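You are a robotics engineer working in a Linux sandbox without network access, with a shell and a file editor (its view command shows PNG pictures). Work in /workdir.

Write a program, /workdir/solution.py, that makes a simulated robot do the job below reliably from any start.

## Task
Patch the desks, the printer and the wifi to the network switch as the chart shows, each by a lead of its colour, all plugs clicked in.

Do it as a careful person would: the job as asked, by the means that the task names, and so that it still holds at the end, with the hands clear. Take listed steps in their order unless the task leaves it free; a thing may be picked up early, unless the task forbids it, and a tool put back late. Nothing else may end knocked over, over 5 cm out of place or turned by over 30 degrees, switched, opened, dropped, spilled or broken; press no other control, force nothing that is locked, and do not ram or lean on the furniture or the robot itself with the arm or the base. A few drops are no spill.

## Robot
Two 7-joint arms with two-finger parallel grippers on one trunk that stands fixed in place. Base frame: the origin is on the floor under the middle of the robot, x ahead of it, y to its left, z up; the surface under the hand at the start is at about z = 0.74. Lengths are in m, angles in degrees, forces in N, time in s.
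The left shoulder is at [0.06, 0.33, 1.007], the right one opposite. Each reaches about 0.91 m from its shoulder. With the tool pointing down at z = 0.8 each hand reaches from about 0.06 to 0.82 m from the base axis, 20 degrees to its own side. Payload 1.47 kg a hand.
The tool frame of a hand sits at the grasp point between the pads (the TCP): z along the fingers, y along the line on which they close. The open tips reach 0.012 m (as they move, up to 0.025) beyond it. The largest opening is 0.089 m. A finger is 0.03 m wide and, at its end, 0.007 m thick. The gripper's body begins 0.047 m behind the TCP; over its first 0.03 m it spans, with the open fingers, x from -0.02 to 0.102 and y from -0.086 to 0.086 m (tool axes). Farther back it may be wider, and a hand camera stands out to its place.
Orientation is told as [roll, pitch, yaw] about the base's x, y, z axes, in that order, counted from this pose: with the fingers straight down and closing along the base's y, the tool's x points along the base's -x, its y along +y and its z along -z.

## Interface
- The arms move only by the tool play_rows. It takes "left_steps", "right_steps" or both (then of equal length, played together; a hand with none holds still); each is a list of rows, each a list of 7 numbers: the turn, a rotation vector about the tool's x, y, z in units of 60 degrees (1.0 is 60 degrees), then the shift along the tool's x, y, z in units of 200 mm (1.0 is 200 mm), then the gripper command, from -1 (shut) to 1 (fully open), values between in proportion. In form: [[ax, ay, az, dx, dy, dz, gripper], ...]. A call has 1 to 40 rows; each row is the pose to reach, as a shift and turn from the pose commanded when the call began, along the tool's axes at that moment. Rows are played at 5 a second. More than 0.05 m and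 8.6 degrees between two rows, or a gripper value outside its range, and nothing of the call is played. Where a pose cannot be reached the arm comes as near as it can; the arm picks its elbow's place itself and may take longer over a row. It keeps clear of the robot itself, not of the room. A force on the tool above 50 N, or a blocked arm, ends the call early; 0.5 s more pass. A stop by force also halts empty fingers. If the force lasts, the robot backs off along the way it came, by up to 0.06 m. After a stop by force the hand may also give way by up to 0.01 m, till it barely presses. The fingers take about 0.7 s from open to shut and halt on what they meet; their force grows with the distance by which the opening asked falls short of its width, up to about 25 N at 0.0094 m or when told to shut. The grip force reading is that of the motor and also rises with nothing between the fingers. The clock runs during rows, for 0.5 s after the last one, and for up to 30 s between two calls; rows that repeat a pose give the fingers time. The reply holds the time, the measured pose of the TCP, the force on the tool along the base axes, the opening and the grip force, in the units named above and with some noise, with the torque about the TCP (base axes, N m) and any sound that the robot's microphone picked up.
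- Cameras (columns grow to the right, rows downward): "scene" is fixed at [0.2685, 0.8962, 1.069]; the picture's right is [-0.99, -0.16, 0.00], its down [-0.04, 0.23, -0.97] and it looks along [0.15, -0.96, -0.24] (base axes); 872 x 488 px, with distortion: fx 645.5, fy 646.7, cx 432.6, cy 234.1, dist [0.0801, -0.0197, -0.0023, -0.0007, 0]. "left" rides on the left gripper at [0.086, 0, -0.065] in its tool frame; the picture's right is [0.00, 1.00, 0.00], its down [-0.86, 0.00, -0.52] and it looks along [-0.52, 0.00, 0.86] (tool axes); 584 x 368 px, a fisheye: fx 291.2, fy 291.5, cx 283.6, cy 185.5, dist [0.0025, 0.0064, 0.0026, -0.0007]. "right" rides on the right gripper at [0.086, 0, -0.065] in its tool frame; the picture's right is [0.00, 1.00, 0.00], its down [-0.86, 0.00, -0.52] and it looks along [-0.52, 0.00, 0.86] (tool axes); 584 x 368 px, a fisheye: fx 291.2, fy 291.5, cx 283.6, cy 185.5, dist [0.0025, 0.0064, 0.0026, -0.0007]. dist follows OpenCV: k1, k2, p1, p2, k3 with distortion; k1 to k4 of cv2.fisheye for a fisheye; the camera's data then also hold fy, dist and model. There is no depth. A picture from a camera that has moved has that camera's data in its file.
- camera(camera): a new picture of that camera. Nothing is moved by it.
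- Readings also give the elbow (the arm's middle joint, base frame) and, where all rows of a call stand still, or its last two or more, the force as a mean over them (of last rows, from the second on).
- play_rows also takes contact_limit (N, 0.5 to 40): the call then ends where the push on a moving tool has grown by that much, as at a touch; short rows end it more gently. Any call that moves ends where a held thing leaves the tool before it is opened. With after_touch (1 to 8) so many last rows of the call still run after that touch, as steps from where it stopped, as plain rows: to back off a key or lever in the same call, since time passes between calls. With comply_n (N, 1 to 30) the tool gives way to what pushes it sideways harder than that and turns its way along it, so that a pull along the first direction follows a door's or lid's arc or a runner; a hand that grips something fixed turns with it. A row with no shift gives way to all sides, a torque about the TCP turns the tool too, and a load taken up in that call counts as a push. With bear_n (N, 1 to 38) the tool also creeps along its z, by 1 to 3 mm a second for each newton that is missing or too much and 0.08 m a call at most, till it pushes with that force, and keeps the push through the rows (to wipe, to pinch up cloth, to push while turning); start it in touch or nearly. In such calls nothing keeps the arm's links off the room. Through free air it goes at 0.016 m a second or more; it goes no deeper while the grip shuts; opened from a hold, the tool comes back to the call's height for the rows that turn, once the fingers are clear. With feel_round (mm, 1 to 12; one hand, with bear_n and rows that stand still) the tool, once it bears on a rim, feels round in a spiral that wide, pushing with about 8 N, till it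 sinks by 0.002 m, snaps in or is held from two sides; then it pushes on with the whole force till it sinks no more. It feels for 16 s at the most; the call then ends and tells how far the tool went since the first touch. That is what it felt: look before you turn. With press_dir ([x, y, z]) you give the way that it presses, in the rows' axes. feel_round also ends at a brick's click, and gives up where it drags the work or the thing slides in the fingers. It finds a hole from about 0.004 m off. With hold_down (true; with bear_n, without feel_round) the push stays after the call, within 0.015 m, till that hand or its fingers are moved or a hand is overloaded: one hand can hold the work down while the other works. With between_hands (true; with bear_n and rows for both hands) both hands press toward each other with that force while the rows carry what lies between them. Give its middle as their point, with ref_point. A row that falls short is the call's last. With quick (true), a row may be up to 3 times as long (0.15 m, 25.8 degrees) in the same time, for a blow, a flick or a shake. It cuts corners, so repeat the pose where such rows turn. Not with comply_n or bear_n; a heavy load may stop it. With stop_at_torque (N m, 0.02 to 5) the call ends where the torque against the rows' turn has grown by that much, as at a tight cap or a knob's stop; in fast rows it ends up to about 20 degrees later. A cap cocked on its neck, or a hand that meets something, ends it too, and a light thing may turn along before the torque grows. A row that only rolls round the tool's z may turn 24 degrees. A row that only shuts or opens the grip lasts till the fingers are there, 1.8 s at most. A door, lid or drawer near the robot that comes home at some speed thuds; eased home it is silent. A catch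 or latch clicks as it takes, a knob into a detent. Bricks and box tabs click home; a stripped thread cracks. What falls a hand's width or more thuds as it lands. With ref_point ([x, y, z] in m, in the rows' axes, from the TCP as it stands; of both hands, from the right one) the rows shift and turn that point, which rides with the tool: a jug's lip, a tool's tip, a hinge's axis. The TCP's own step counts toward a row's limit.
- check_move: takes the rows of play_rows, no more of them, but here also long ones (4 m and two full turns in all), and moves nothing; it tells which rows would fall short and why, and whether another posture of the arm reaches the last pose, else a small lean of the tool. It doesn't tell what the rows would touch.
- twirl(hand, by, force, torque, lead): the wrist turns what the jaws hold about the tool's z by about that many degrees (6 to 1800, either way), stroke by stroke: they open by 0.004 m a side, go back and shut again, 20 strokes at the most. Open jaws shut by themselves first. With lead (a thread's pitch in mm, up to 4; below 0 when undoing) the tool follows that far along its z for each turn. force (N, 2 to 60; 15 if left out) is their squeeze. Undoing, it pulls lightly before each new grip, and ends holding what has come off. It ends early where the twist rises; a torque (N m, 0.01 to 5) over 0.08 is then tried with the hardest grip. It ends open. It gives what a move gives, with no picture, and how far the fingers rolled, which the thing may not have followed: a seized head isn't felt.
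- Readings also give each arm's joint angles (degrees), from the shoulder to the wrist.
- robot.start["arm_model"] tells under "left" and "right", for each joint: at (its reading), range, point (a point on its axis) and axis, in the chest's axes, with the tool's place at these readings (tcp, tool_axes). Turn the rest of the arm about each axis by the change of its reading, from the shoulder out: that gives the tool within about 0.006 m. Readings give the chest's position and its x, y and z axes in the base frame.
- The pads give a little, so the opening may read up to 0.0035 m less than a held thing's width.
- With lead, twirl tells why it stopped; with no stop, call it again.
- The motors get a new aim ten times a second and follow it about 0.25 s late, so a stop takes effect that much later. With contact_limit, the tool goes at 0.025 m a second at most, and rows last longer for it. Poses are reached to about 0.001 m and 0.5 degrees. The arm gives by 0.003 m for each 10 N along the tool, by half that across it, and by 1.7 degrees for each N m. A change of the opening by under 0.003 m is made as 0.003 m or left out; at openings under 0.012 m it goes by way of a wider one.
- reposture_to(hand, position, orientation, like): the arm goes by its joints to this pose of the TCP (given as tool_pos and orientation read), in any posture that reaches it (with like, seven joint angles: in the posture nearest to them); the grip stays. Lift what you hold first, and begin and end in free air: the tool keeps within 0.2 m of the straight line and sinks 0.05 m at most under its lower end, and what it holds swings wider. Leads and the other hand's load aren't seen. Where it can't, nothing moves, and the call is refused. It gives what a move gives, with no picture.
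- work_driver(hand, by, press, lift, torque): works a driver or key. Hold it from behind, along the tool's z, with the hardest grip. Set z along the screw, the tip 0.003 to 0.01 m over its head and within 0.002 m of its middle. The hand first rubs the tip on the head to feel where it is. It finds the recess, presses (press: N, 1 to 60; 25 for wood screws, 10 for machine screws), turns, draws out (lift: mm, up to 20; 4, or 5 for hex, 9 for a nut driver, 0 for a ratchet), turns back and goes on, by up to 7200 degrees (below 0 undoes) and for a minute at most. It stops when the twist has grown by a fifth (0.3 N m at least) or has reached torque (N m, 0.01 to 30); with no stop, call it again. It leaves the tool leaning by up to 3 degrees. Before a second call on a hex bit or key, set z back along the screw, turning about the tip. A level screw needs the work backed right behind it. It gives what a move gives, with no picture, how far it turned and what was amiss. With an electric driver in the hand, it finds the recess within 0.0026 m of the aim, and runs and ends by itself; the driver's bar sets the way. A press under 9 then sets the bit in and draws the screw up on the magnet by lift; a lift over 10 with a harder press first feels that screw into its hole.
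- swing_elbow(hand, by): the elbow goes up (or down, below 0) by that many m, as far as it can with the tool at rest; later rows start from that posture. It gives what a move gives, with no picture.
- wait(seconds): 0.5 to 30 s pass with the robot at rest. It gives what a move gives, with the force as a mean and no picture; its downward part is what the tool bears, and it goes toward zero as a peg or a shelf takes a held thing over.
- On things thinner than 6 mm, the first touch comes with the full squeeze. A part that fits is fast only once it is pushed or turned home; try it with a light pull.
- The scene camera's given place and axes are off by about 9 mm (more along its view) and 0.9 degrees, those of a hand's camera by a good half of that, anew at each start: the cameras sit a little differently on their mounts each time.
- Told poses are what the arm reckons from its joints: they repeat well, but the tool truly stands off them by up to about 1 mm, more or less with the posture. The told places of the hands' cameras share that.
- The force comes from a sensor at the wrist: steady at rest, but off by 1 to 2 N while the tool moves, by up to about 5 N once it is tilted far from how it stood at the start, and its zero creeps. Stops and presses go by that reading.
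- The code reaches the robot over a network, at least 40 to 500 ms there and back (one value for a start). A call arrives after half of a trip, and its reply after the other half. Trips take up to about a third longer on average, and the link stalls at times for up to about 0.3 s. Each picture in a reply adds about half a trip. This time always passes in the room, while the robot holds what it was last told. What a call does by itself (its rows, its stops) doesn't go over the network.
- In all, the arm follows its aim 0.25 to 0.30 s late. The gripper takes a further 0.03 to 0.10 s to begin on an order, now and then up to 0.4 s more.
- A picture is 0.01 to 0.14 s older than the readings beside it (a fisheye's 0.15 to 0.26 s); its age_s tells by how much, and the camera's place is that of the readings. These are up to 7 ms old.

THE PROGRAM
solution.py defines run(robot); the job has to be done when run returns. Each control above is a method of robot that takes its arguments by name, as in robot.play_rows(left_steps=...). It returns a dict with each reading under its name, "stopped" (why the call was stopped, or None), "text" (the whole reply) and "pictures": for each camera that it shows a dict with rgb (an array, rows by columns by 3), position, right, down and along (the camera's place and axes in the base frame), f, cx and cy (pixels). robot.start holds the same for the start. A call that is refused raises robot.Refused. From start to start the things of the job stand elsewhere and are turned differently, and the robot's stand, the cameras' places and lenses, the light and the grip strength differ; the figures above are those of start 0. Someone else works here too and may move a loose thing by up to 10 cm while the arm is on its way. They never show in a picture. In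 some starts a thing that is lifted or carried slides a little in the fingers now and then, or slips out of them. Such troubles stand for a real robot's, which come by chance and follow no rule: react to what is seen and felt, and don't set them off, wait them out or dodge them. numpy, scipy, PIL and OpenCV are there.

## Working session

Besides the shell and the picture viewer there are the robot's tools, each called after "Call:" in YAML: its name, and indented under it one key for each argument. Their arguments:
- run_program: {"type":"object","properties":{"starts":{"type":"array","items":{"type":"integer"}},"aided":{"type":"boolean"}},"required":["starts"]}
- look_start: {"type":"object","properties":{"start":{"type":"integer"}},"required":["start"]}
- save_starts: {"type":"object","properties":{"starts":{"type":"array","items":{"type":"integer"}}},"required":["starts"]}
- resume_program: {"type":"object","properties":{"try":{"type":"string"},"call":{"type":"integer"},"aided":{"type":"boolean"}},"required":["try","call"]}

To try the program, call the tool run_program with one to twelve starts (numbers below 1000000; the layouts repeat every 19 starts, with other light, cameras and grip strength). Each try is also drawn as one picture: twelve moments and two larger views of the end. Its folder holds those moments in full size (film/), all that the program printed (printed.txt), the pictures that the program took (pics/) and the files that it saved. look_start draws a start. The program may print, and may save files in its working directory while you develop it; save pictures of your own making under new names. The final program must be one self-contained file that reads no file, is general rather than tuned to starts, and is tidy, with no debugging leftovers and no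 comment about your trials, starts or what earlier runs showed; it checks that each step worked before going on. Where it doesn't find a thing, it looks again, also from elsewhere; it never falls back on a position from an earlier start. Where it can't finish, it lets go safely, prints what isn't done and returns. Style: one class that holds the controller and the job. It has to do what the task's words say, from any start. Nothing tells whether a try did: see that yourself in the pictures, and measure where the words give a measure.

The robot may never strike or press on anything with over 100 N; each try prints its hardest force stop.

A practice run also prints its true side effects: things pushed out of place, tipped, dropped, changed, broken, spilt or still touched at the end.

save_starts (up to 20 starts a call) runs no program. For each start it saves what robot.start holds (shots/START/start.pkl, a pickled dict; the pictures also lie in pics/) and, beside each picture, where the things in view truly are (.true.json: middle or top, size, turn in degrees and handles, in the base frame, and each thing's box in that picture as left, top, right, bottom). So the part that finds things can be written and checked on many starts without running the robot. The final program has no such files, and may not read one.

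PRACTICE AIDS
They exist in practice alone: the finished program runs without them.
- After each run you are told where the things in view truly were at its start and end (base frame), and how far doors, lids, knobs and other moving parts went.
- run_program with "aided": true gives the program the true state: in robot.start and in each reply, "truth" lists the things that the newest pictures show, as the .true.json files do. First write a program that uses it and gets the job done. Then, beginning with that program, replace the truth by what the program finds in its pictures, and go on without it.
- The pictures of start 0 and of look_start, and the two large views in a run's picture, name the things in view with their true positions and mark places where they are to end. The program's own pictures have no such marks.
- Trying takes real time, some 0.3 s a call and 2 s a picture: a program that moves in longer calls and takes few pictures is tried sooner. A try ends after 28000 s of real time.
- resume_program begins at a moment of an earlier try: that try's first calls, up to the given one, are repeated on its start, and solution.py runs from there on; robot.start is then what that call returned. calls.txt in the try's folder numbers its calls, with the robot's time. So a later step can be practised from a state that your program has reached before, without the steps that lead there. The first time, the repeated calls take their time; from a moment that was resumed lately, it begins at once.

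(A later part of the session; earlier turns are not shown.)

```bash
cd /workdir && cat src/e_job.py
```

```text
# ---------------------------------------------------------------- the controller and the job

class Patcher:
    """Moves the two arms and patches the leads.

    A tool pose is x, y, z, roll, pitch and yaw; its yaw counts on past half a turn.
    """

    def __init__(self, robot):
        self.robot, self.reply, self.sounds = robot, robot.start, ""
        self.pose = {hand: np.zeros(6) for hand in HANDS}
        self.pose = {hand: self.measured(hand) for hand in HANDS}
        self.opening = dict.fromkeys(HANDS, LOOK_OPENING)
        self.mounts = {hand: np.zeros(6) for hand in HANDS}
        self.boxes, self.middle, self.labels, self.jobs = {}, None, {}, []
        self.failures = []      # places where a grasp came to nothing

    # ------------------------------------------------------------ moving

    def measured(self, hand):
        pose = np.array([*self.reply[f"{hand}_tool_pos"], *self.reply[f"{hand}_orientation"]], float)
        pose[5] = self.pose[hand][5] + wrap(pose[5] - self.pose[hand][5])
        return pose

    def force(self, hand):
        return np.array(self.reply[f"{hand}_ft_force"], float)

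    def width(self, hand):
        return self.reply[f"{hand}_opening"]

    def row(self, hand, pose):
        axes = tool_axes(*self.pose[hand][3:])
        turn = Rotation.from_matrix(axes.T @ tool_axes(*pose[3:])).as_rotvec(degrees=True)
        shift = axes.T @ (pose[:3] - self.pose[hand][:3])
        return [*map(float, turn / 60), *map(float, shift / 0.2), 2 * self.opening[hand] / FULL_OPENING - 1]

    def move(self, routes, step=0.045, hold=1, pressing=False, **limits):
        """Take the hands through their poses in straight lines; false if they were stopped.

        Unless a hand is pressing, and so stands off its aim, its pose is then read anew.
        """
        paths = {}
        for hand, route in routes.items():
            paths[hand] = []
            for start, end in itertools.pairwise([self.pose[hand], *map(np.array, route)]):
                count = max(np.linalg.norm((end - start)[:3]) / step, np.linalg.norm((end - start)[3:]) / 8, 1)
                paths[hand] += list(np.linspace(start, end, int(np.ceil(count)) + 1)[1:])
        length = max(map(len, paths.values())) + hold
        self.sounds = ""
        for first in range(0, length, 20):
            parts = {hand: (path + path[-1:] * length)[first:min(first + 20, length)] for hand, path in paths.items()}
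            self.reply = self.robot.play_rows(
                **{f"{hand}_steps": [self.row(hand, pose) for pose in part] for hand, part in parts.items()}, **limits)
            self.sounds += " ".join(line for line in self.reply["text"].splitlines() if "heard" in line)
            for hand, part in parts.items():
                self.pose[hand] = part[-1]
            if self.reply["stopped"]:
                break
        if self.reply["stopped"] or not pressing:
            self.pose.update({hand: self.measured(hand) for hand in routes})
        return not self.reply["stopped"]

    def go(self, hand, *route, **options):
        return self.move({hand: route}, **options)

    def grip(self, hand, opening):
        self.opening[hand] = opening
        self.go(hand, self.pose[hand], hold=0, pressing=True)

    def at_height(self, pose, z):
        return np.array([*pose[:2], z, *pose[3:]])

    def carry(self, hand, *route):
        """Move gently among the leads; if something catches, go a little back and give the tug on the hand."""
        for pose in route:
            start, before = self.pose[hand], self.force(hand)
            if not self.go(hand, pose, step=0.02, hold=0, contact_limit=4):
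                tug, back = self.force(hand) - before, start - self.pose[hand]
                self.go(hand, self.pose[hand] + back * 0.03 / max(np.linalg.norm(back[:3]), 0.03), step=0.01, hold=0)
                return tug
        return None

    def rise(self, hand):
        """Take the empty hand up out of the leads, giving way to a cord that clings to it."""
        for _ in range(4):
            tug = self.carry(hand, self.at_height(self.pose[hand], max(self.pose[hand][2], CARRY_Z)))
            if tug is None:
                return
            aside = self.pose[hand] + [*(0.02 * direction(heading_of(tug))), 0, 0, 0]
            if self.gripper_clear(aside):
                self.carry(hand, aside)

    def lower(self, hand, pose):
        """Go gently down to a pose, or till something is touched and then a little back."""
        if not self.go(hand, pose, step=0.004, hold=0, contact_limit=3):
            self.go(hand, self.pose[hand] + [0, 0, 0.0008, 0, 0, 0], hold=0)

    def parking(self, hand):
        return np.array([0.30, SIDE[hand] * 0.40, 1.05, 0, 0, 0])

    def gripper_clear(self, pose):
        """Whether the gripper keeps off the boxes and the file rack at a pose."""
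        points = pose[:3] + gripper_points() @ tool_axes(*pose[3:]).T
        in_rack = np.all((points - self.middle > RACK[0]) & (points - self.middle < RACK[1]), axis=1)
        return not (in_rack.any() or any(inside_box(box, points, 0.003).any() for box in self.boxes.values()))

    # ------------------------------------------------------------ looking

    def look(self, hand):
        view = make_view(self.robot.camera(camera=hand)["pictures"][hand], self.mounts[hand])
        view.hand, view.opening = hand, self.width(hand)
        return view

    def look_at_leads(self, hand):
        return add_layers(self.look(hand), self.boxes, self.middle, self.measured(hand))

    def camera_pose(self, centre, pitch, yaw=0.0):
        """The tool pose that puts the hand's camera at a place."""
        return np.array([*(centre - tool_axes(0, pitch, yaw) @ CAMERA_IN_TOOL), 0, pitch, yaw])

    def find_boxes(self):
        """Find the panel and the switch, calibrate the cameras on them and note their labels."""
        kinds = dict(zip(HANDS, ("panel", "switch")))
        for back, aside in ((0, 0), (0.06, 0.08), (0.06, -0.08), (0.12, 0)):
            self.move({hand: [[0.42 - back, 0.04 + aside + SIDE[hand] * 0.16, 0.96, 0, -30, 0]] for hand in HANDS}, hold=2)
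            views = [self.look(hand) for hand in HANDS]
            matches, boxes = zip(*[find_box(view, kinds[view.hand]) for view in views])
            if matches[0] < 0.7 or matches[1] < 0.4 or boxes[0][1] - boxes[1][1] < 0.9 * BOX_SIZE[1]:
                continue
            boxes = dict(zip(HANDS, boxes))
            for distance, pitch, yaw in ((0.20, -30, 0), (0.19, -25, 22), (0.19, -25, -15), (0.19, -5, 0)):
                sight = tool_axes(0, pitch - 20, yaw)[:, 2]
                self.move({hand: [self.camera_pose(boxes[hand][:3] - distance * sight, pitch, yaw)] for hand in HANDS}, hold=2)
                views += [self.look(hand) for hand in HANDS]
                if len(views) == 4:
                    boxes = {view.hand: find_box(view, kinds[view.hand])[1] for view in views[2:]}
            boxes, mounts, agreed = calibrate(views, {kinds[hand]: boxes[hand] for hand in HANDS}, self.mounts)
            if min(agreed.values()) >= 2 * PORTS:
                self.boxes, self.mounts = boxes, mounts
                self.middle = (boxes["panel"][:3] + boxes["switch"][:3]) / 2 - PORT_HEIGHT * UP
                for hand, kind in kinds.items():
                    close = [remount(view, mounts[hand]) for view in views[2:] if view.hand == hand]
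                    self.labels[kind] = port_labels(close, boxes[kind], kind)
                return True
        return False

    def find_jobs(self):
        """Read the chart behind the boxes until two pictures agree."""
        readings = []
        for hand, aside, height, pitch in (("left", 0, 0.35, -54), ("left", 0.03, 0.34, -58), ("left", -0.03, 0.37, -50),
                                           ("right", 0, 0.35, -54), ("right", -0.03, 0.34, -58), ("right", 0.03, 0.37, -50)):
            self.move({other: [self.parking(other)] for other in HANDS if other != hand})
            self.go(hand, [*(self.middle + [-0.10, aside, height]), 0, pitch, 0], hold=2)
            jobs = read_chart(self.look(hand), self.middle, self.labels)
            if jobs and jobs in readings:
                self.jobs = jobs
                break
            readings.append(jobs)
        self.move({hand: [self.parking(hand)] for hand in HANDS})
        return bool(self.jobs)

    def survey(self, attempt):
        """Map the leads from ten places over the bench, which shift from one attempt to the next."""
        shift = 0.02 * min(attempt, 1) * direction(135 * attempt) - [0.01, 0.01, 0] * np.sign([attempt] * 3)
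        self.opening = dict.fromkeys(HANDS, LOOK_OPENING)
        views = []
        for x, y, pitch in ((-0.07, 0.35, 13), (-0.20, 0.25, -6), (-0.13, 0.13, 20), (-0.34, 0.13, 6), (-0.29, 0.31, 10)):
            poses = {}
            for hand in HANDS:
                centre = self.middle + (shift + [x, y, 0.29]) * [1, SIDE[hand], 1]
                centre[0] = min(centre[0], REACH - 0.08)
                bearing = SIDE[hand] * heading_of(centre[:2] + [0.08, 0] - SHOULDER * [1, SIDE[hand]])
                poses[hand] = [self.camera_pose(centre, pitch, SIDE[hand] * max(bearing - 20, 0))]
            self.move(poses, hold=2)
            views += [self.look_at_leads(hand) for hand in HANDS]
        return map_bench(views, self.middle)

    def port(self, job, kind):
        return port_place(self.boxes[kind], job.ports[kind])

    def seated_pose(self, job, kind):
        heading = self.boxes[kind][3]
        return np.array([*(self.port(job, kind) - (NOSE_TIP - SEATED_DEPTH) * direction(heading)), 0, 0, heading])

    def check_seated(self, bench):
        """Reopen the ports whose plugs are no longer there."""
        for job in self.jobs:
            for kind in list(job.seated):
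                body = self.seated_pose(job, kind)[:3] + lattice([-0.008, -0.004, 0.0], [-0.003, 0.003], [-0.002, 0.002])
                if filled_at(bench, body).mean() < 0.25:
                    job.seated.remove(kind)

    def find_leads(self, bench, colour):
        """The loose plugs of a colour, each with its partner: another loose plug or a job's seated one."""
        jobs = [job for job in self.jobs if job.colour == colour]
        count = sum(2 - len(job.seated) for job in jobs)
        plugs = find_plugs(bench, colour, count, [self.seated_pose(job, kind) for job in jobs for kind in job.seated])
        for plug in plugs:
            plug.job = None
        anchors = [SimpleNamespace(colour=colour, pose=self.seated_pose(job, *job.seated), job=job)
                   for job in jobs if len(job.seated) == 1]
        pair_plugs(bench, anchors + plugs, len(plugs) == count)
        return plugs

    # ------------------------------------------------------------ planning

    def ill_luck(self, pose):
        return 0.6 * sum(np.linalg.norm(pose[:2] - place) < 0.012 for place in self.failures)

    def stances(self, place, heading):
        """The hands, each with its half turns and pose, that can close on a thing lying along a heading."""
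        for hand, flip in itertools.product(HANDS, (0, 180)):
            pose = np.array([*place, 0, 0, wrap(heading) + SIDE[hand] * flip])
            if reaches(hand, pose) and self.gripper_clear(pose):
                yield hand, SIDE[hand] * flip, pose

    def plan_grasp(self, bench, plug, port):
        """The best grasp on a plug that is to go to a port, or none if the fingers have no room."""
        grasps = []
        for (back, back_cost), (depth, depth_cost) in itertools.product(
                ((0.0085, 0), (0.0045, 0.15), (0.0125, 0.1)), ((0.004, 0), (0.0015, 0.3))):
            place = plug.pose[:3] - back * direction(plug.pose[5]) + (TIP_LENGTH - depth) * UP
            for (hand, flip, pose), (opening, opening_cost) in itertools.product(
                    self.stances(place, plug.pose[5]), ((0.028, 0), (0.023, 0.1), (0.019, 0.3))):
                risk = clutter(bench, pose, opening, BODY[1]) / 150 + self.ill_luck(pose)
                direct = reaches(hand, np.array([*(port - [0.015, 0, 0]), 0, 0, flip]))
                cost = (risk + back_cost + depth_cost + opening_cost + 0.4 * bool(flip) + 2 * (not direct)
                        - 0.5 * SIDE[hand] * (port[1] + pose[1] - self.middle[1]))
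                if risk < 1:
                    grasps.append(SimpleNamespace(hand=hand, flip=flip, pose=pose, opening=opening,
                                                  back=back, depth=depth, direct=direct, cost=cost))
        return min(grasps, key=lambda grasp: grasp.cost, default=None)

    def on_bench(self, place, edge):
        """Whether a place is well on the free part of the table, or at most so far from the boxes."""
        x, y = (place - self.middle)[:2]
        return -edge < x < -0.05 and abs(y) < 0.385

    def plan_pull(self, bench, plug):
        """The best grasp on a plug's cord, and the shift that draws the plug into the clear."""
        holds = []
        for k in range(3, len(plug.cord) - 3, 2):
            heights = bench.low[2] + bench.cell[2] * np.arange(bench.filled.shape[2])
            column = filled_at(bench, lattice(*plug.cord[k][:, None], heights)) ** 2
            if column.max() < 0.2:
                continue
            z = max(column @ heights / column.sum() - 0.005, TABLE_Z - 0.001) + TIP_LENGTH
            bend = abs(wrap(heading_of(plug.cord[k - 3] - plug.cord[k]) - heading_of(plug.cord[k] - plug.cord[k + 3])))
            for hand, flip, pose in self.stances([*plug.cord[k], z], heading_of(plug.cord[k - 2] - plug.cord[k + 2])):
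                cost = (clutter(bench, pose, 0.014, 0.006) / 150 + self.ill_luck(pose) + 0.03 * k + bend / 60
                        + 0.3 * bool(flip) - 0.5 * SIDE[hand] * pose[1])
                holds.append(SimpleNamespace(hand=hand, pose=pose, opening=0.014, cost=cost))
        room, way = room_plan(bench, plug), room_plan(bench, plug, above=0.008)
        pulls = []
        for hold in sorted(holds, key=lambda hold: hold.cost)[:16]:
            away = heading_of(hold.pose[:2] - plug.pose[:2])
            for length, turn in itertools.product((0.04, 0.06, 0.08, 0.10, 0.13, 0.16), range(-60, 61, 20)):
                shift = length * direction(away + turn)
                end, place = hold.pose + [*shift, 0, 0, 0], plug.pose[:3] + shift
                if reaches(hold.hand, end) and self.gripper_clear(end) and self.on_bench(end[:3], 0.37) and self.on_bench(place, 0.31):
                    gap = plan_at(bench, way, hold.pose[:3] + np.outer(np.arange(0.02, length + 0.02, 0.005), shift / length)).min()
                    cost = (hold.cost + 3 * cramp(bench, room, place, plug.pose[5]) + 4 * max(1 - gap / 0.02, 0)
                            + 3 * length + abs(turn) / 150)
                    pulls.append(SimpleNamespace(**{**vars(hold), "end": end, "cost": cost}))
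        return min(pulls, key=lambda pull: pull.cost, default=None)

    def plan_spot(self, bench, plug, grasp, port):
        """A clear spot to lay a held plug on, from where some hand can take it to its port."""
        room = room_plan(bench, plug)
        takers = [hand for hand in HANDS if reaches(hand, np.array([*(port - [0.015, 0, 0]), 0, 0, 0]))]
        spots = []
        for x, y, heading in lattice(np.arange(-0.28, -0.09, 0.02), np.arange(-0.3, 0.31, 0.02), [-40, 0, 40]):
            pose = np.array([*(self.middle + [x, y, TIP_LENGTH]), 0, 0, heading + grasp.flip])
            if reaches(grasp.hand, pose) and any(reaches(hand, pose + [0.02, -0.03 * SIDE[hand], 0, 0, 0, 90 * SIDE[hand] - pose[5]]) for hand in takers):
                leg = pose[:2] - plug.cord[-1]
                taut = plug.partner is not None and plug.partner.job is not None and np.linalg.norm(pose[:2] - plug.partner.pose[:2]) > 0.34
                cost = (3 * cramp(bench, room, pose[:3], heading) + 2 * np.linalg.norm(pose[:2] - plug.pose[:2])
                        + abs(wrap(heading - heading_of(leg))) / 120 + 3 * taut + self.ill_luck(pose))
                spots.append((cost, *pose))
        return np.array(min(spots)[1:])

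    def next_task(self, bench, patient):
        """The plug to move next, with its job and box; a begun lead comes first."""
        begun = [job for job in self.jobs if len(job.seated) == 1]
        for job in begun:
            for plug in self.find_leads(bench, job.colour):
                if plug.partner is not None and plug.partner.job is job:
                    return plug, job, (set(self.boxes) - job.seated).pop()
        jobs = [job for job in self.jobs if not job.seated and all(job.colour != other.colour for other in begun)]
        if begun and patient:
            return None
        plugs = [plug for colour in {job.colour for job in jobs} for plug in self.find_leads(bench, colour)]
        leads = [(plug, plug.partner) for plug in plugs if plug.partner is not None and plug.pose[1] > plug.partner.pose[1]]
        if not patient and not leads:
            leads = [(plug,) for plug in plugs]
        firsts, extras = {}, {}
        for (i, lead), (j, job) in itertools.product(enumerate(leads), enumerate(jobs)):
            if lead[0].colour == job.colour:
                costs = {kind: self.first_cost(bench, plug, self.port(job, kind)) for kind, plug in zip(self.boxes, lead)}
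                kind = min(costs, key=costs.get)
                firsts[i, j], extras[i, j] = (dict(zip(self.boxes, lead))[kind], job, kind), 0.3 * sum(costs.values())
        if not extras:
            return None
        covers = np.array([[covering(lead, [self.port(job, kind) for kind in self.boxes]) for job in jobs] for lead in leads])
        return firsts[best_start(covers, extras)]

    def first_cost(self, bench, plug, port):
        """How ill it suits to begin a lead by taking this plug to this port."""
        if not hasattr(plug, "blocked"):
            plug.blocked = self.plan_grasp(bench, plug, port) is None
        cost = np.linalg.norm(port[:2] - plug.pose[:2]) + 1.5 * plug.blocked
        if plug.partner is not None:
            other = plug.partner.pose
            crosses = (port[1] - other[1]) * (plug.pose[1] - other[1]) < 0
            cost += 0.6 * crosses + 0.6 * (abs(port[1] - other[1]) < 0.04 and port[0] - other[0] < 0.1)
        return cost

    # ------------------------------------------------------------ handling

    def approach(self, hand, pose, opening):
        """Bring a hand over a pose while the other one parks."""
        self.opening[hand] = opening
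        above = self.at_height(pose, max(pose[2] + 0.07, TABLE_Z + 0.105))
        routes = {other: [self.parking(other)] for other in HANDS}
        routes[hand] = [self.at_height(pose, TRAVEL_Z), above]
        self.move(routes, hold=2)
        miss = self.pose[hand] - above
        return np.linalg.norm(miss[:3]) < 0.006 and np.linalg.norm(miss[3:]) < 3

    def take(self, hand, pose):
        """Come down round a thing and shut the fingers; give the width held, or zero if stopped too high."""
        self.lower(hand, pose)
        if self.pose[hand][2] > pose[2] + 0.0055:
            return 0.0
        self.grip(hand, 0.0)
        return self.width(hand)

    def let_go(self, hand, opening):
        self.grip(hand, opening)
        self.rise(hand)

    def pick(self, bench, plug, grasp):
        """Check from above that the plug is still there, and grip it; give its place in the hand."""
        hand = grasp.hand
        if not self.approach(hand, grasp.pose, grasp.opening):
            return None
        view = self.look_at_leads(hand)
        found = fit_plug([view, *bench.views], plug.colour, plug.pose, 0.6, 5).pose
        if plug_scores([view], plug.colour, found[None])[0] < 0.3:
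            return None
        if found[2] < TABLE_Z + 0.0075:
            found[2], found[4] = TABLE_Z + BODY[2] / 2, 0.0
        turn = wrap(found[5] - plug.pose[5])
        pose = np.array([*(found[:3] - grasp.back * direction(found[5]) + (TIP_LENGTH - grasp.depth) * UP), 0, 0, grasp.pose[5] + turn])
        self.go(hand, self.at_height(pose, self.pose[hand][2] - 0.015), hold=0)
        if not 0.011 < self.take(hand, pose) < 0.0165:
            self.let_go(hand, grasp.opening)
            return None
        offset = self.measured(hand)[:3] - found[:3]
        return SimpleNamespace(ahead=-offset @ direction(found[5]), below=offset[2], pitch=found[4],
                               upright=self.width(hand) > 0.0134)

    def bring(self, hand, *route):
        """Carry a held lead; false if it caught or was lost."""
        return self.carry(hand, *route) is None and self.width(hand) > 0.002

    def put_down(self, hand, opening=0.024):
        """Lower what the hand holds where it is, clear of the boxes, and let go."""
        pose = self.pose[hand].copy()
        if self.width(hand) > 0.002:
            if not self.gripper_clear(self.at_height(pose, TABLE_Z + TIP_LENGTH)) or pose[0] > self.middle[0] - 0.09:
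                pose[0] = min(pose[0], self.middle[0] - 0.13)
                self.carry(hand, pose)
            self.lower(hand, self.at_height(self.pose[hand], TABLE_Z + TIP_LENGTH + 0.002))
        self.let_go(hand, opening)

    def mouth_pose(self, grasp, held, job, kind):
        """The tool pose that holds the plug level, with its nose at a port's mouth."""
        heading, pitch = self.boxes[kind][3], np.radians(held.pitch)
        back = held.ahead * np.cos(pitch) + held.below * np.sin(pitch)
        up = held.below * np.cos(pitch) - held.ahead * np.sin(pitch)
        place = self.port(job, kind) - (NOSE_TIP + back) * direction(heading) + up * UP
        return np.array([*place, 0, held.pitch if grasp.flip else -held.pitch, heading + grasp.flip])

    def push_home(self, hand, mouth, forward):
        """Feel for the port's mouth and push the held plug in until it clicks."""
        for left, up in ((0, 0), (0, 0.003), (0, -0.003), (0.0025, 0), (-0.0025, 0), (0, 0.006), (0, -0.006)):
            aim = mouth + [0, left, up, 0, 0, 0]
            self.go(hand, aim - 0.005 * forward, step=0.005)
            rest, give = self.force(hand), np.zeros(6)
            for depth in np.arange(0.008, 0.04, 0.003):
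                moved = self.go(hand, aim + depth * forward + give, step=0.004, hold=0, pressing=True)
                if "snap" in self.sounds:
                    return True
                load = self.force(hand) - rest
                push, reached = -load @ forward[:3], (self.measured(hand) - aim) @ forward
                if not moved or push > 38 or reached > SEATED_DEPTH + 0.005 or (push > 11 and reached < 0.0025):
                    break
                give[1:3] += 0.7 * load[1:] * [0.00015, 0.0003]
            self.go(hand, aim - 0.005 * forward, step=0.004, hold=0)
            if self.width(hand) < 0.011 or reached > SEATED_DEPTH + 0.005:
                break
        return False

    def insert(self, grasp, held, job, kind):
        """Carry the held plug to its port and seat it."""
        hand, mouth = grasp.hand, self.mouth_pose(grasp, held, job, kind)
        forward = np.append(direction(self.boxes[kind][3]), np.zeros(3))
        ready = mouth - 0.009 * forward
        if not self.bring(hand, self.at_height(ready - 0.015 * forward, CARRY_Z - 0.01), self.at_height(ready, ready[2] + 0.02)):
            return False
        self.lower(hand, ready)
        if self.pose[hand][2] > ready[2] + 0.004 or not self.push_home(hand, mouth, forward):
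            self.carry(hand, self.at_height(ready - 0.005 * forward, CARRY_Z))
            return False
        job.seated.add(kind)
        self.go(hand, self.measured(hand), hold=0, pressing=True)
        self.let_go(hand, 0.021)
        return True

    def pull_clear(self, bench, plug):
        """Draw a plug that cannot be gripped into the clear by its cord."""
        pull = self.plan_pull(bench, plug)
        if pull is None:
            return
        self.failures.append(pull.pose[:2])
        if self.approach(pull.hand, pull.pose, pull.opening):
            if 0.002 < self.take(pull.hand, pull.pose) < 0.007:
                z = self.pose[pull.hand][2] + 0.012
                self.carry(pull.hand, self.at_height(pull.pose, z), self.at_height(pull.end, z))
                self.lower(pull.hand, self.at_height(self.pose[pull.hand], TABLE_Z + TIP_LENGTH + 0.003))
            self.let_go(pull.hand, pull.opening)

    def advance(self, bench, plug, job, kind):
        """Seat a plug in its port, or else bring it to where that can be done."""
        port = self.port(job, kind)
        grasp = self.plan_grasp(bench, plug, port)
        if grasp is None:
            return self.pull_clear(bench, plug)
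        hand, held = grasp.hand, self.pick(bench, plug, grasp)
        if held is None:
            self.failures.append(grasp.pose[:2])
            return self.rise(hand)
        if self.bring(hand, self.at_height(self.pose[hand], CARRY_Z)):
            if grasp.direct and held.upright and abs(held.pitch) < 14 and self.insert(grasp, held, job, kind):
                return
            if self.width(hand) > 0.002:
                spot = self.plan_spot(bench, plug, grasp, port)
                spot[3] = 0 if held.upright else -45 * SIDE[hand]
                self.carry(hand, self.at_height(spot, CARRY_Z))
        self.put_down(hand)

    # ------------------------------------------------------------ the job

    def patch(self):
        """Work through the chart, surveying the bench before each move and after the last."""
        fruitless = 0
        for _ in range(8 * len(self.jobs)):
            bench = self.survey(fruitless)
            self.check_seated(bench)
            if all(len(job.seated) == 2 for job in self.jobs) or fruitless > 5:
                break
            task = self.next_task(bench, patient=fruitless < 2)
            fruitless = 0 if task else fruitless + 1
            if task:
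                self.advance(bench, *task)

    def run(self):
        if not self.find_boxes():
            print("Not done: the panel and the switch were not found.")
        elif not self.find_jobs():
            print("Not done: the chart could not be read.")
        else:
            self.patch()
        self.move({hand: [self.parking(hand)] for hand in HANDS})
        for job in self.jobs:
            if len(job.seated) < 2:
                print(f"Not done: the {COLOURS[job.colour]} lead from panel port {job.ports['panel'] + 1} "
                      f"to switch port {job.ports['switch'] + 1}.")


def run(robot):
    Patcher(robot).run()
```

```bash
cd /workdir && cat src/a_head.py src/d_plan.py
```

```text
"""Patch the panel to the network switch as the chart shows.

The hand cameras are calibrated on the two rows of ports and the chart is read.
Then, plug by plug, the bench is surveyed, the leads are traced, and a plug is
measured from close by, picked up and pushed home until it clicks. A plug that is
covered, out of reach or on its side is first moved to a clear spot.
"""
import functools
import itertools
from types import SimpleNamespace

import cv2
import numpy as np
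from scipy.ndimage import map_coordinates
from scipy.optimize import least_squares, linear_sum_assignment
from scipy.spatial.transform import Rotation

HANDS = ("left", "right")
SIDE = {"left": 1, "right": -1}
COLOURS = ("blue", "green", "yellow", "red")
UP = np.array([0.0, 0.0, 1.0])

# The equipment. Lengths are in m, angles in degrees, forces in N.
TABLE_Z = 0.74
PORTS = 8
PORT_PITCH = 0.028
PORT_HEIGHT = 0.040                     # above the table
BOX_SIZE = (0.085, 0.25, 0.075)         # depth, width, height
RACK = np.array([[-0.30, -0.70, 0.0], [-0.05, -0.45, 0.22]])    # corners, from the boxes' middle
BODY = np.array([0.025, 0.014, 0.012])  # a plug's coloured body: length, width, height
NOSE_TIP = 0.027                        # ahead of the body's middle
BOOT_END = 0.022                        # behind it
SEATED_DEPTH = 0.0125                   # of the nose's tip in a port
CORD_LENGTH = 0.42
CORD_STEP = 0.006                       # between the points of a traced cord

# The robot.
SHOULDER = np.array([0.06, 0.33])
REACH = 0.70                            # from the shoulder, with the fingers down
FULL_OPENING = 0.089
LOOK_OPENING = 0.014                    # the fingers hide least when nearly shut
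TIP_LENGTH = 0.0245                     # from the TCP to the nearly shut finger tips
CAMERA_IN_TOOL = np.array([0.086, 0.0, -0.065])
TRAVEL_Z = 0.90
CARRY_Z = 0.865


# ---------------------------------------------------------------- geometry

def tool_axes(roll=0.0, pitch=0.0, yaw=0.0):
    """The tool's axes, as columns, for an orientation as the robot tells it."""
    turn = Rotation.from_euler("xyz", [roll, pitch, yaw], degrees=True)
    return turn.as_matrix() @ np.diag([-1.0, 1.0, -1.0])


def wrap(angle):
    return (angle + 180) % 360 - 180


def direction(heading):
    """The level unit vector of a heading."""
    return np.array([np.cos(np.radians(heading)), np.sin(np.radians(heading)), 0.0])


def heading_of(vector):
    return np.degrees(np.arctan2(vector[1], vector[0]))


def lattice(*axes):
    """All combinations of the values along each axis, one to a row."""
    return np.stack(np.meshgrid(*axes, indexing="ij"), -1).reshape(-1, len(axes))


def port_place(box, port, right=0.0, down=0.0):
    """A point on a box's face, counted from the middle of one of its ports."""
    across, down = np.broadcast_arrays((port - (PORTS - 1) / 2) * PORT_PITCH + right, down)
    return box[:3] - across[..., None] * direction(box[3] + 90) - down[..., None] * UP


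def inside_box(box, points, margin=0.0):
    """Whether points lie in a box, given by the middle of its ports and its heading."""
    offset = points - box[:3]
    depth, across = offset @ direction(box[3]), offset @ direction(box[3] + 90)
    return ((depth > -margin) & (depth < BOX_SIZE[0] + margin)
            & (np.abs(across) < BOX_SIZE[1] / 2 + margin)
            & (offset[..., 2] < BOX_SIZE[2] - PORT_HEIGHT + margin))


# ---------------------------------------------------------------- cameras

def make_view(picture, mount=None):
    """A hand camera's picture, its place corrected by the mount's shift and turn."""
    left, _, right = np.linalg.svd(np.array([picture[k] for k in ("right", "down", "along")]).T)
    view = SimpleNamespace(
        rgb=np.asarray(picture["rgb"], np.float32), told_axes=left @ right,
        told_centre=np.array(picture["position"], float), dist=np.array(picture["dist"]),
        focal=np.array([picture["f"], picture["fy"]]),
        middle=np.array([picture["cx"], picture["cy"]]))
    return remount(view, np.zeros(6) if mount is None else mount)


def remount(view, mount):
    view.centre = view.told_centre + view.told_axes @ mount[:3]
    view.axes = view.told_axes @ Rotation.from_rotvec(mount[3:]).as_matrix()
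    return view


def project(view, points):
    """The fisheye pixels of points in the base frame."""
    local = (points - view.centre) @ view.axes
    radius = np.hypot(local[..., 0], local[..., 1])
    angle = np.arctan2(radius, local[..., 2])
    bent = angle * np.polyval([*view.dist[::-1], 1.0], angle * angle)
    return local[..., :2] * (bent / np.maximum(radius, 1e-9))[..., None] * view.focal + view.middle


def lookup(image, pixels):
    """An image's values at any array of (column, row) places; zero outside it."""
    flat = pixels.reshape(-1, 2).astype(np.float32)
    padded = np.pad(flat, ((0, -len(flat) % 1024), (0, 0))).reshape(-1, 1024, 2)
    values = cv2.remap(image, padded, None, cv2.INTER_LINEAR)
    return values.reshape(-1, *image.shape[2:])[:len(flat)].reshape(pixels.shape[:-1] + image.shape[2:])


def brightness(view, points):
    """The picture's red and green at points; blue would drown the switch's print."""
    return lookup(view.rgb, project(view, points))[..., :2].mean(-1)


# ---------------------------------------------------------------- ports

def port_template(kind, cell, blur):
    """A port: dark on the white panel, a bright frame on the dark switch."""
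    fine = 8
    across, up = (np.abs(np.arange(-n * fine - fine // 2, n * fine + fine // 2) + 0.5) * cell / fine
                  for n in (round(0.011 / cell), round(0.009 / cell)))
    outside = np.maximum(across[None] - 0.007, up[:, None] - 0.005)
    if kind == "panel":
        shades = np.where(outside < 0, 0.0, 1.0)
    else:
        shades = np.select([outside < -0.0003, outside < 0.0005], [0.25, 1.0], 0.0)
    shades = cv2.resize(shades.astype(np.float32), None, fx=1 / fine, fy=1 / fine,
                        interpolation=cv2.INTER_AREA)
    return cv2.GaussianBlur(shades, (0, 0), blur / cell)


def find_box(view, kind):
    """Search a picture for a row of ports; give the match and the box's rough place."""
    cell, level = 0.001, TABLE_Z + PORT_HEIGHT
    ys, zs = view.centre[1] + 0.4 - cell * np.arange(800), level + 0.02 - cell * np.arange(40)
    grid_y, grid_z = np.meshgrid(ys, zs)
    step = round(PORT_PITCH / cell)
    best = (-1.0, None)
    for x in np.arange(view.centre[0] + 0.12, view.centre[0] + 0.5, 0.008):
        face = brightness(view, np.stack([np.full_like(grid_y, x), grid_y, grid_z], -1))
        template = port_template(kind, cell, np.hypot(x - view.centre[0], view.centre[2] - level) / view.focal[0])
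        match = cv2.dilate(cv2.matchTemplate(face, template, cv2.TM_CCOEFF_NORMED), np.ones((5, 3), np.uint8))
        width = match.shape[1] - (PORTS - 1) * step
        comb = sum(match[:, k * step:k * step + width] for k in range(PORTS)) / PORTS
        row, column = np.unravel_index(comb.argmax(), comb.shape)
        if comb[row, column] > best[0]:
            y = ys[column + template.shape[1] // 2] - (PORTS - 1) / 2 * PORT_PITCH
            ray = np.array([x, y, zs[row + template.shape[0] // 2]]) - view.centre
            best = (comb[row, column], np.append(view.centre + ray * (level - view.centre[2]) / ray[2], 0.0))
    return best


def measure_ports(view, box, kind, search):
    """The pixels of the ports that a picture shows well, near where they are expected."""
    cell = 0.0004
    right, down = (cell * np.arange(-n, n + 1) for n in (round((h + search) / cell) for h in (0.011, 0.009)))
    found = []
    for port in range(PORTS):
        place = port_place(box, port)
        pixel, sight = project(view, place), place - view.centre
        distance = np.linalg.norm(sight)
        if np.any(np.abs(pixel - view.middle) > view.middle - 20) or sight @ direction(box[3]) < 0.45 * distance:
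            continue
        face = brightness(view, port_place(box, port, right[None], down[:, None]))
        match = cv2.matchTemplate(face, port_template(kind, cell, distance / view.focal[0]), cv2.TM_CCOEFF_NORMED)
        row, column = np.unravel_index(match.argmax(), match.shape)
        if match[row, column] < (0.9 if kind == "panel" else 0.6) \
                or not (0 < row < match.shape[0] - 1 and 0 < column < match.shape[1] - 1):
            continue
        shift = []
        for line, k in ((match[row], column), (match[:, column], row)):
            before, peak, after = line[k - 1:k + 2]
            shift.append(cell * (k - (len(line) - 1) / 2 + 0.5 * (before - after) / min(before - 2 * peak + after, -1e-9)))
        found.append((port, project(view, port_place(box, port, *shift))))
    return found


def calibrate(views, boxes, mounts):
    """Fit the boxes' places and the cameras' mounts to the ports in the views.

    Gives the boxes, the mounts and how many ports of each box agree with the fit.
    """
    def unpack(values):
        return dict(zip(boxes, values[:8].reshape(2, 4))), dict(zip(HANDS, values[8:].reshape(2, 6)))

    def misses(values):
        placed, mounted = unpack(values)
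        return [project(remount(view, mounted[view.hand]), port_place(placed[kind], ports)) - pixels
                for view, kind, ports, pixels in seen]

    def residuals(values):
        miss = np.concatenate([np.zeros((0, 2)), *misses(values)]).ravel()
        return np.concatenate([
            miss / (1 + (miss / (search * 250)) ** 2) ** 0.25,
            (values[8:].reshape(2, 6) / np.repeat([0.004, 0.007], 3)).ravel(),
            (values[[2, 6]] - TABLE_Z - PORT_HEIGHT) / 0.0001, values[[3, 7]] / 0.3])

    values = np.concatenate([*boxes.values(), *mounts.values()])
    for search in (0.012, 0.008, 0.004):
        placed, mounted = unpack(values)
        seen = []
        for view, kind in itertools.product(views, boxes):
            found = measure_ports(remount(view, mounted[view.hand]), placed[kind], kind, search)
            if len(found) >= 3:
                seen.append((view, kind, *map(np.array, zip(*found))))
        values = least_squares(residuals, values, x_scale="jac").x
    agreed = dict.fromkeys(boxes, 0)
    for (_, kind, _, _), miss in zip(seen, misses(values)):
        agreed[kind] += int(np.sum(np.linalg.norm(miss, axis=1) < 2.0))
    return (*unpack(values), agreed)


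# ---------------------------------------------------------------- grasps and plans

def reaches(hand, pose):
    """Whether a hand can stand at a pose with its fingers about down."""
    offset = pose[:2] - SHOULDER * [1, SIDE[hand]]
    return (np.linalg.norm(offset) < REACH and -26 < SIDE[hand] * (pose[5] - heading_of(offset)) < 280
            and SIDE[hand] * pose[1] > -0.2)


@functools.cache
def gripper_points():
    """Points all over the fingers, their links, the gripper's body and its camera, in the tool frame."""
    blocks = (((-0.015, 0.015), 0.025, (-0.018, TIP_LENGTH)), ((-0.02, 0.02), 0.05, (-0.04, -0.03)),
              ((-0.022, 0.022), 0.066, (-0.06, -0.042)), ((-0.035, 0.035), 0.053, (-0.2, -0.047)),
              ((-0.055, 0.0), 0.04, (-0.2, -0.083)), ((0.035, 0.115), 0.025, (-0.12, -0.045)))
    return np.vstack([lattice(np.linspace(*x, 5), np.linspace(-y, y, 7), np.linspace(*z, 2)) for x, y, z in blocks])


def clutter(bench, pose, opening, core):
    """The volume of leads, in cubic mm, in the way of fingers that come down round a core this wide."""
    spots = lattice(np.linspace(-0.016, 0.016, 17), np.arange(core / 2 + 0.003, opening / 2 + 0.013, 0.002),
                    np.arange(0.004, 0.05, 0.004))
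    spots = spots[(spots[:, 1] < opening / 2 + 0.0075) | (spots[:, 2] > 0.014)]
    axes = np.array([direction(pose[5]), direction(pose[5] + 90), UP])
    return 16 * filled_at(bench, pose[:3] - TIP_LENGTH * UP + np.vstack([spots, spots * [1, -1, 1]]) @ axes).sum()


def room_plan(bench, plug, above=0.0):
    """For each place, the distance to the nearest lead above some height, this plug and its leg aside."""
    free = np.uint8(cv2.blur(bench.filled[:, :, round(above / bench.cell[2]):].max(2), (2, 2)) < 0.4)
    leg = np.vstack([plug.pose[:2] + 0.01 * direction(plug.pose[5])[:2], plug.cord[:-4]])
    pixels = np.int32(np.round((leg - bench.low[:2]) / bench.cell[:2]))[:, ::-1]
    cv2.polylines(free, [pixels], False, 1, 6)
    cv2.polylines(free, [pixels[:2]], False, 1, 10)
    return cv2.distanceTransform(free, cv2.DIST_L2, 3) * np.float32(bench.cell[0])


def cramp(bench, room, place, heading):
    """How cramped a plug would lie at a place, from 0 to 1."""
    along = place + np.outer([-0.025, -0.01, 0.005, 0.02], direction(heading))
    return np.clip(1 - plan_at(bench, room, along) / 0.035, 0, 1).mean()


def covering(plugs, ports):
    """How much a lead patched between two ports is likely to cover these loose plugs."""
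    boots = [port - [0.045, 0, 0] for port in ports]
    sag = np.sqrt(max((CORD_LENGTH / 2 - 0.015) ** 2 - np.sum((boots[0] - boots[1]) ** 2) / 4, 0))
    corners = [ports[0], boots[0], (boots[0] + boots[1]) / 2 - [sag, 0, 0], boots[1], ports[1]]
    cord = np.vstack([np.linspace(a, b, 15) for a, b in itertools.pairwise(corners)])[:, :2]
    gaps = [np.linalg.norm(cord - plug.pose[:2] + 0.008 * direction(plug.pose[5])[:2], axis=1).min() for plug in plugs]
    return sum(np.exp(-(gap / 0.04) ** 2) for gap in gaps)


def best_start(covers, extras):
    """The lead and job to begin with so that, over all jobs, the fewest plugs get covered.

    covers[lead, job] is what a job does to a lead; extras has the cost of each possible beginning.
    """
    @functools.cache
    def cost(leads, jobs):
        return min((min(covers[lead, list(jobs)].sum(), 2) + cost(leads | {lead}, jobs | {job})
                    for lead, job in extras if lead not in leads and job not in jobs), default=0.0)

    return min(extras, key=lambda start: extras[start] + cost(frozenset(start[:1]), frozenset(start[1:])))
```

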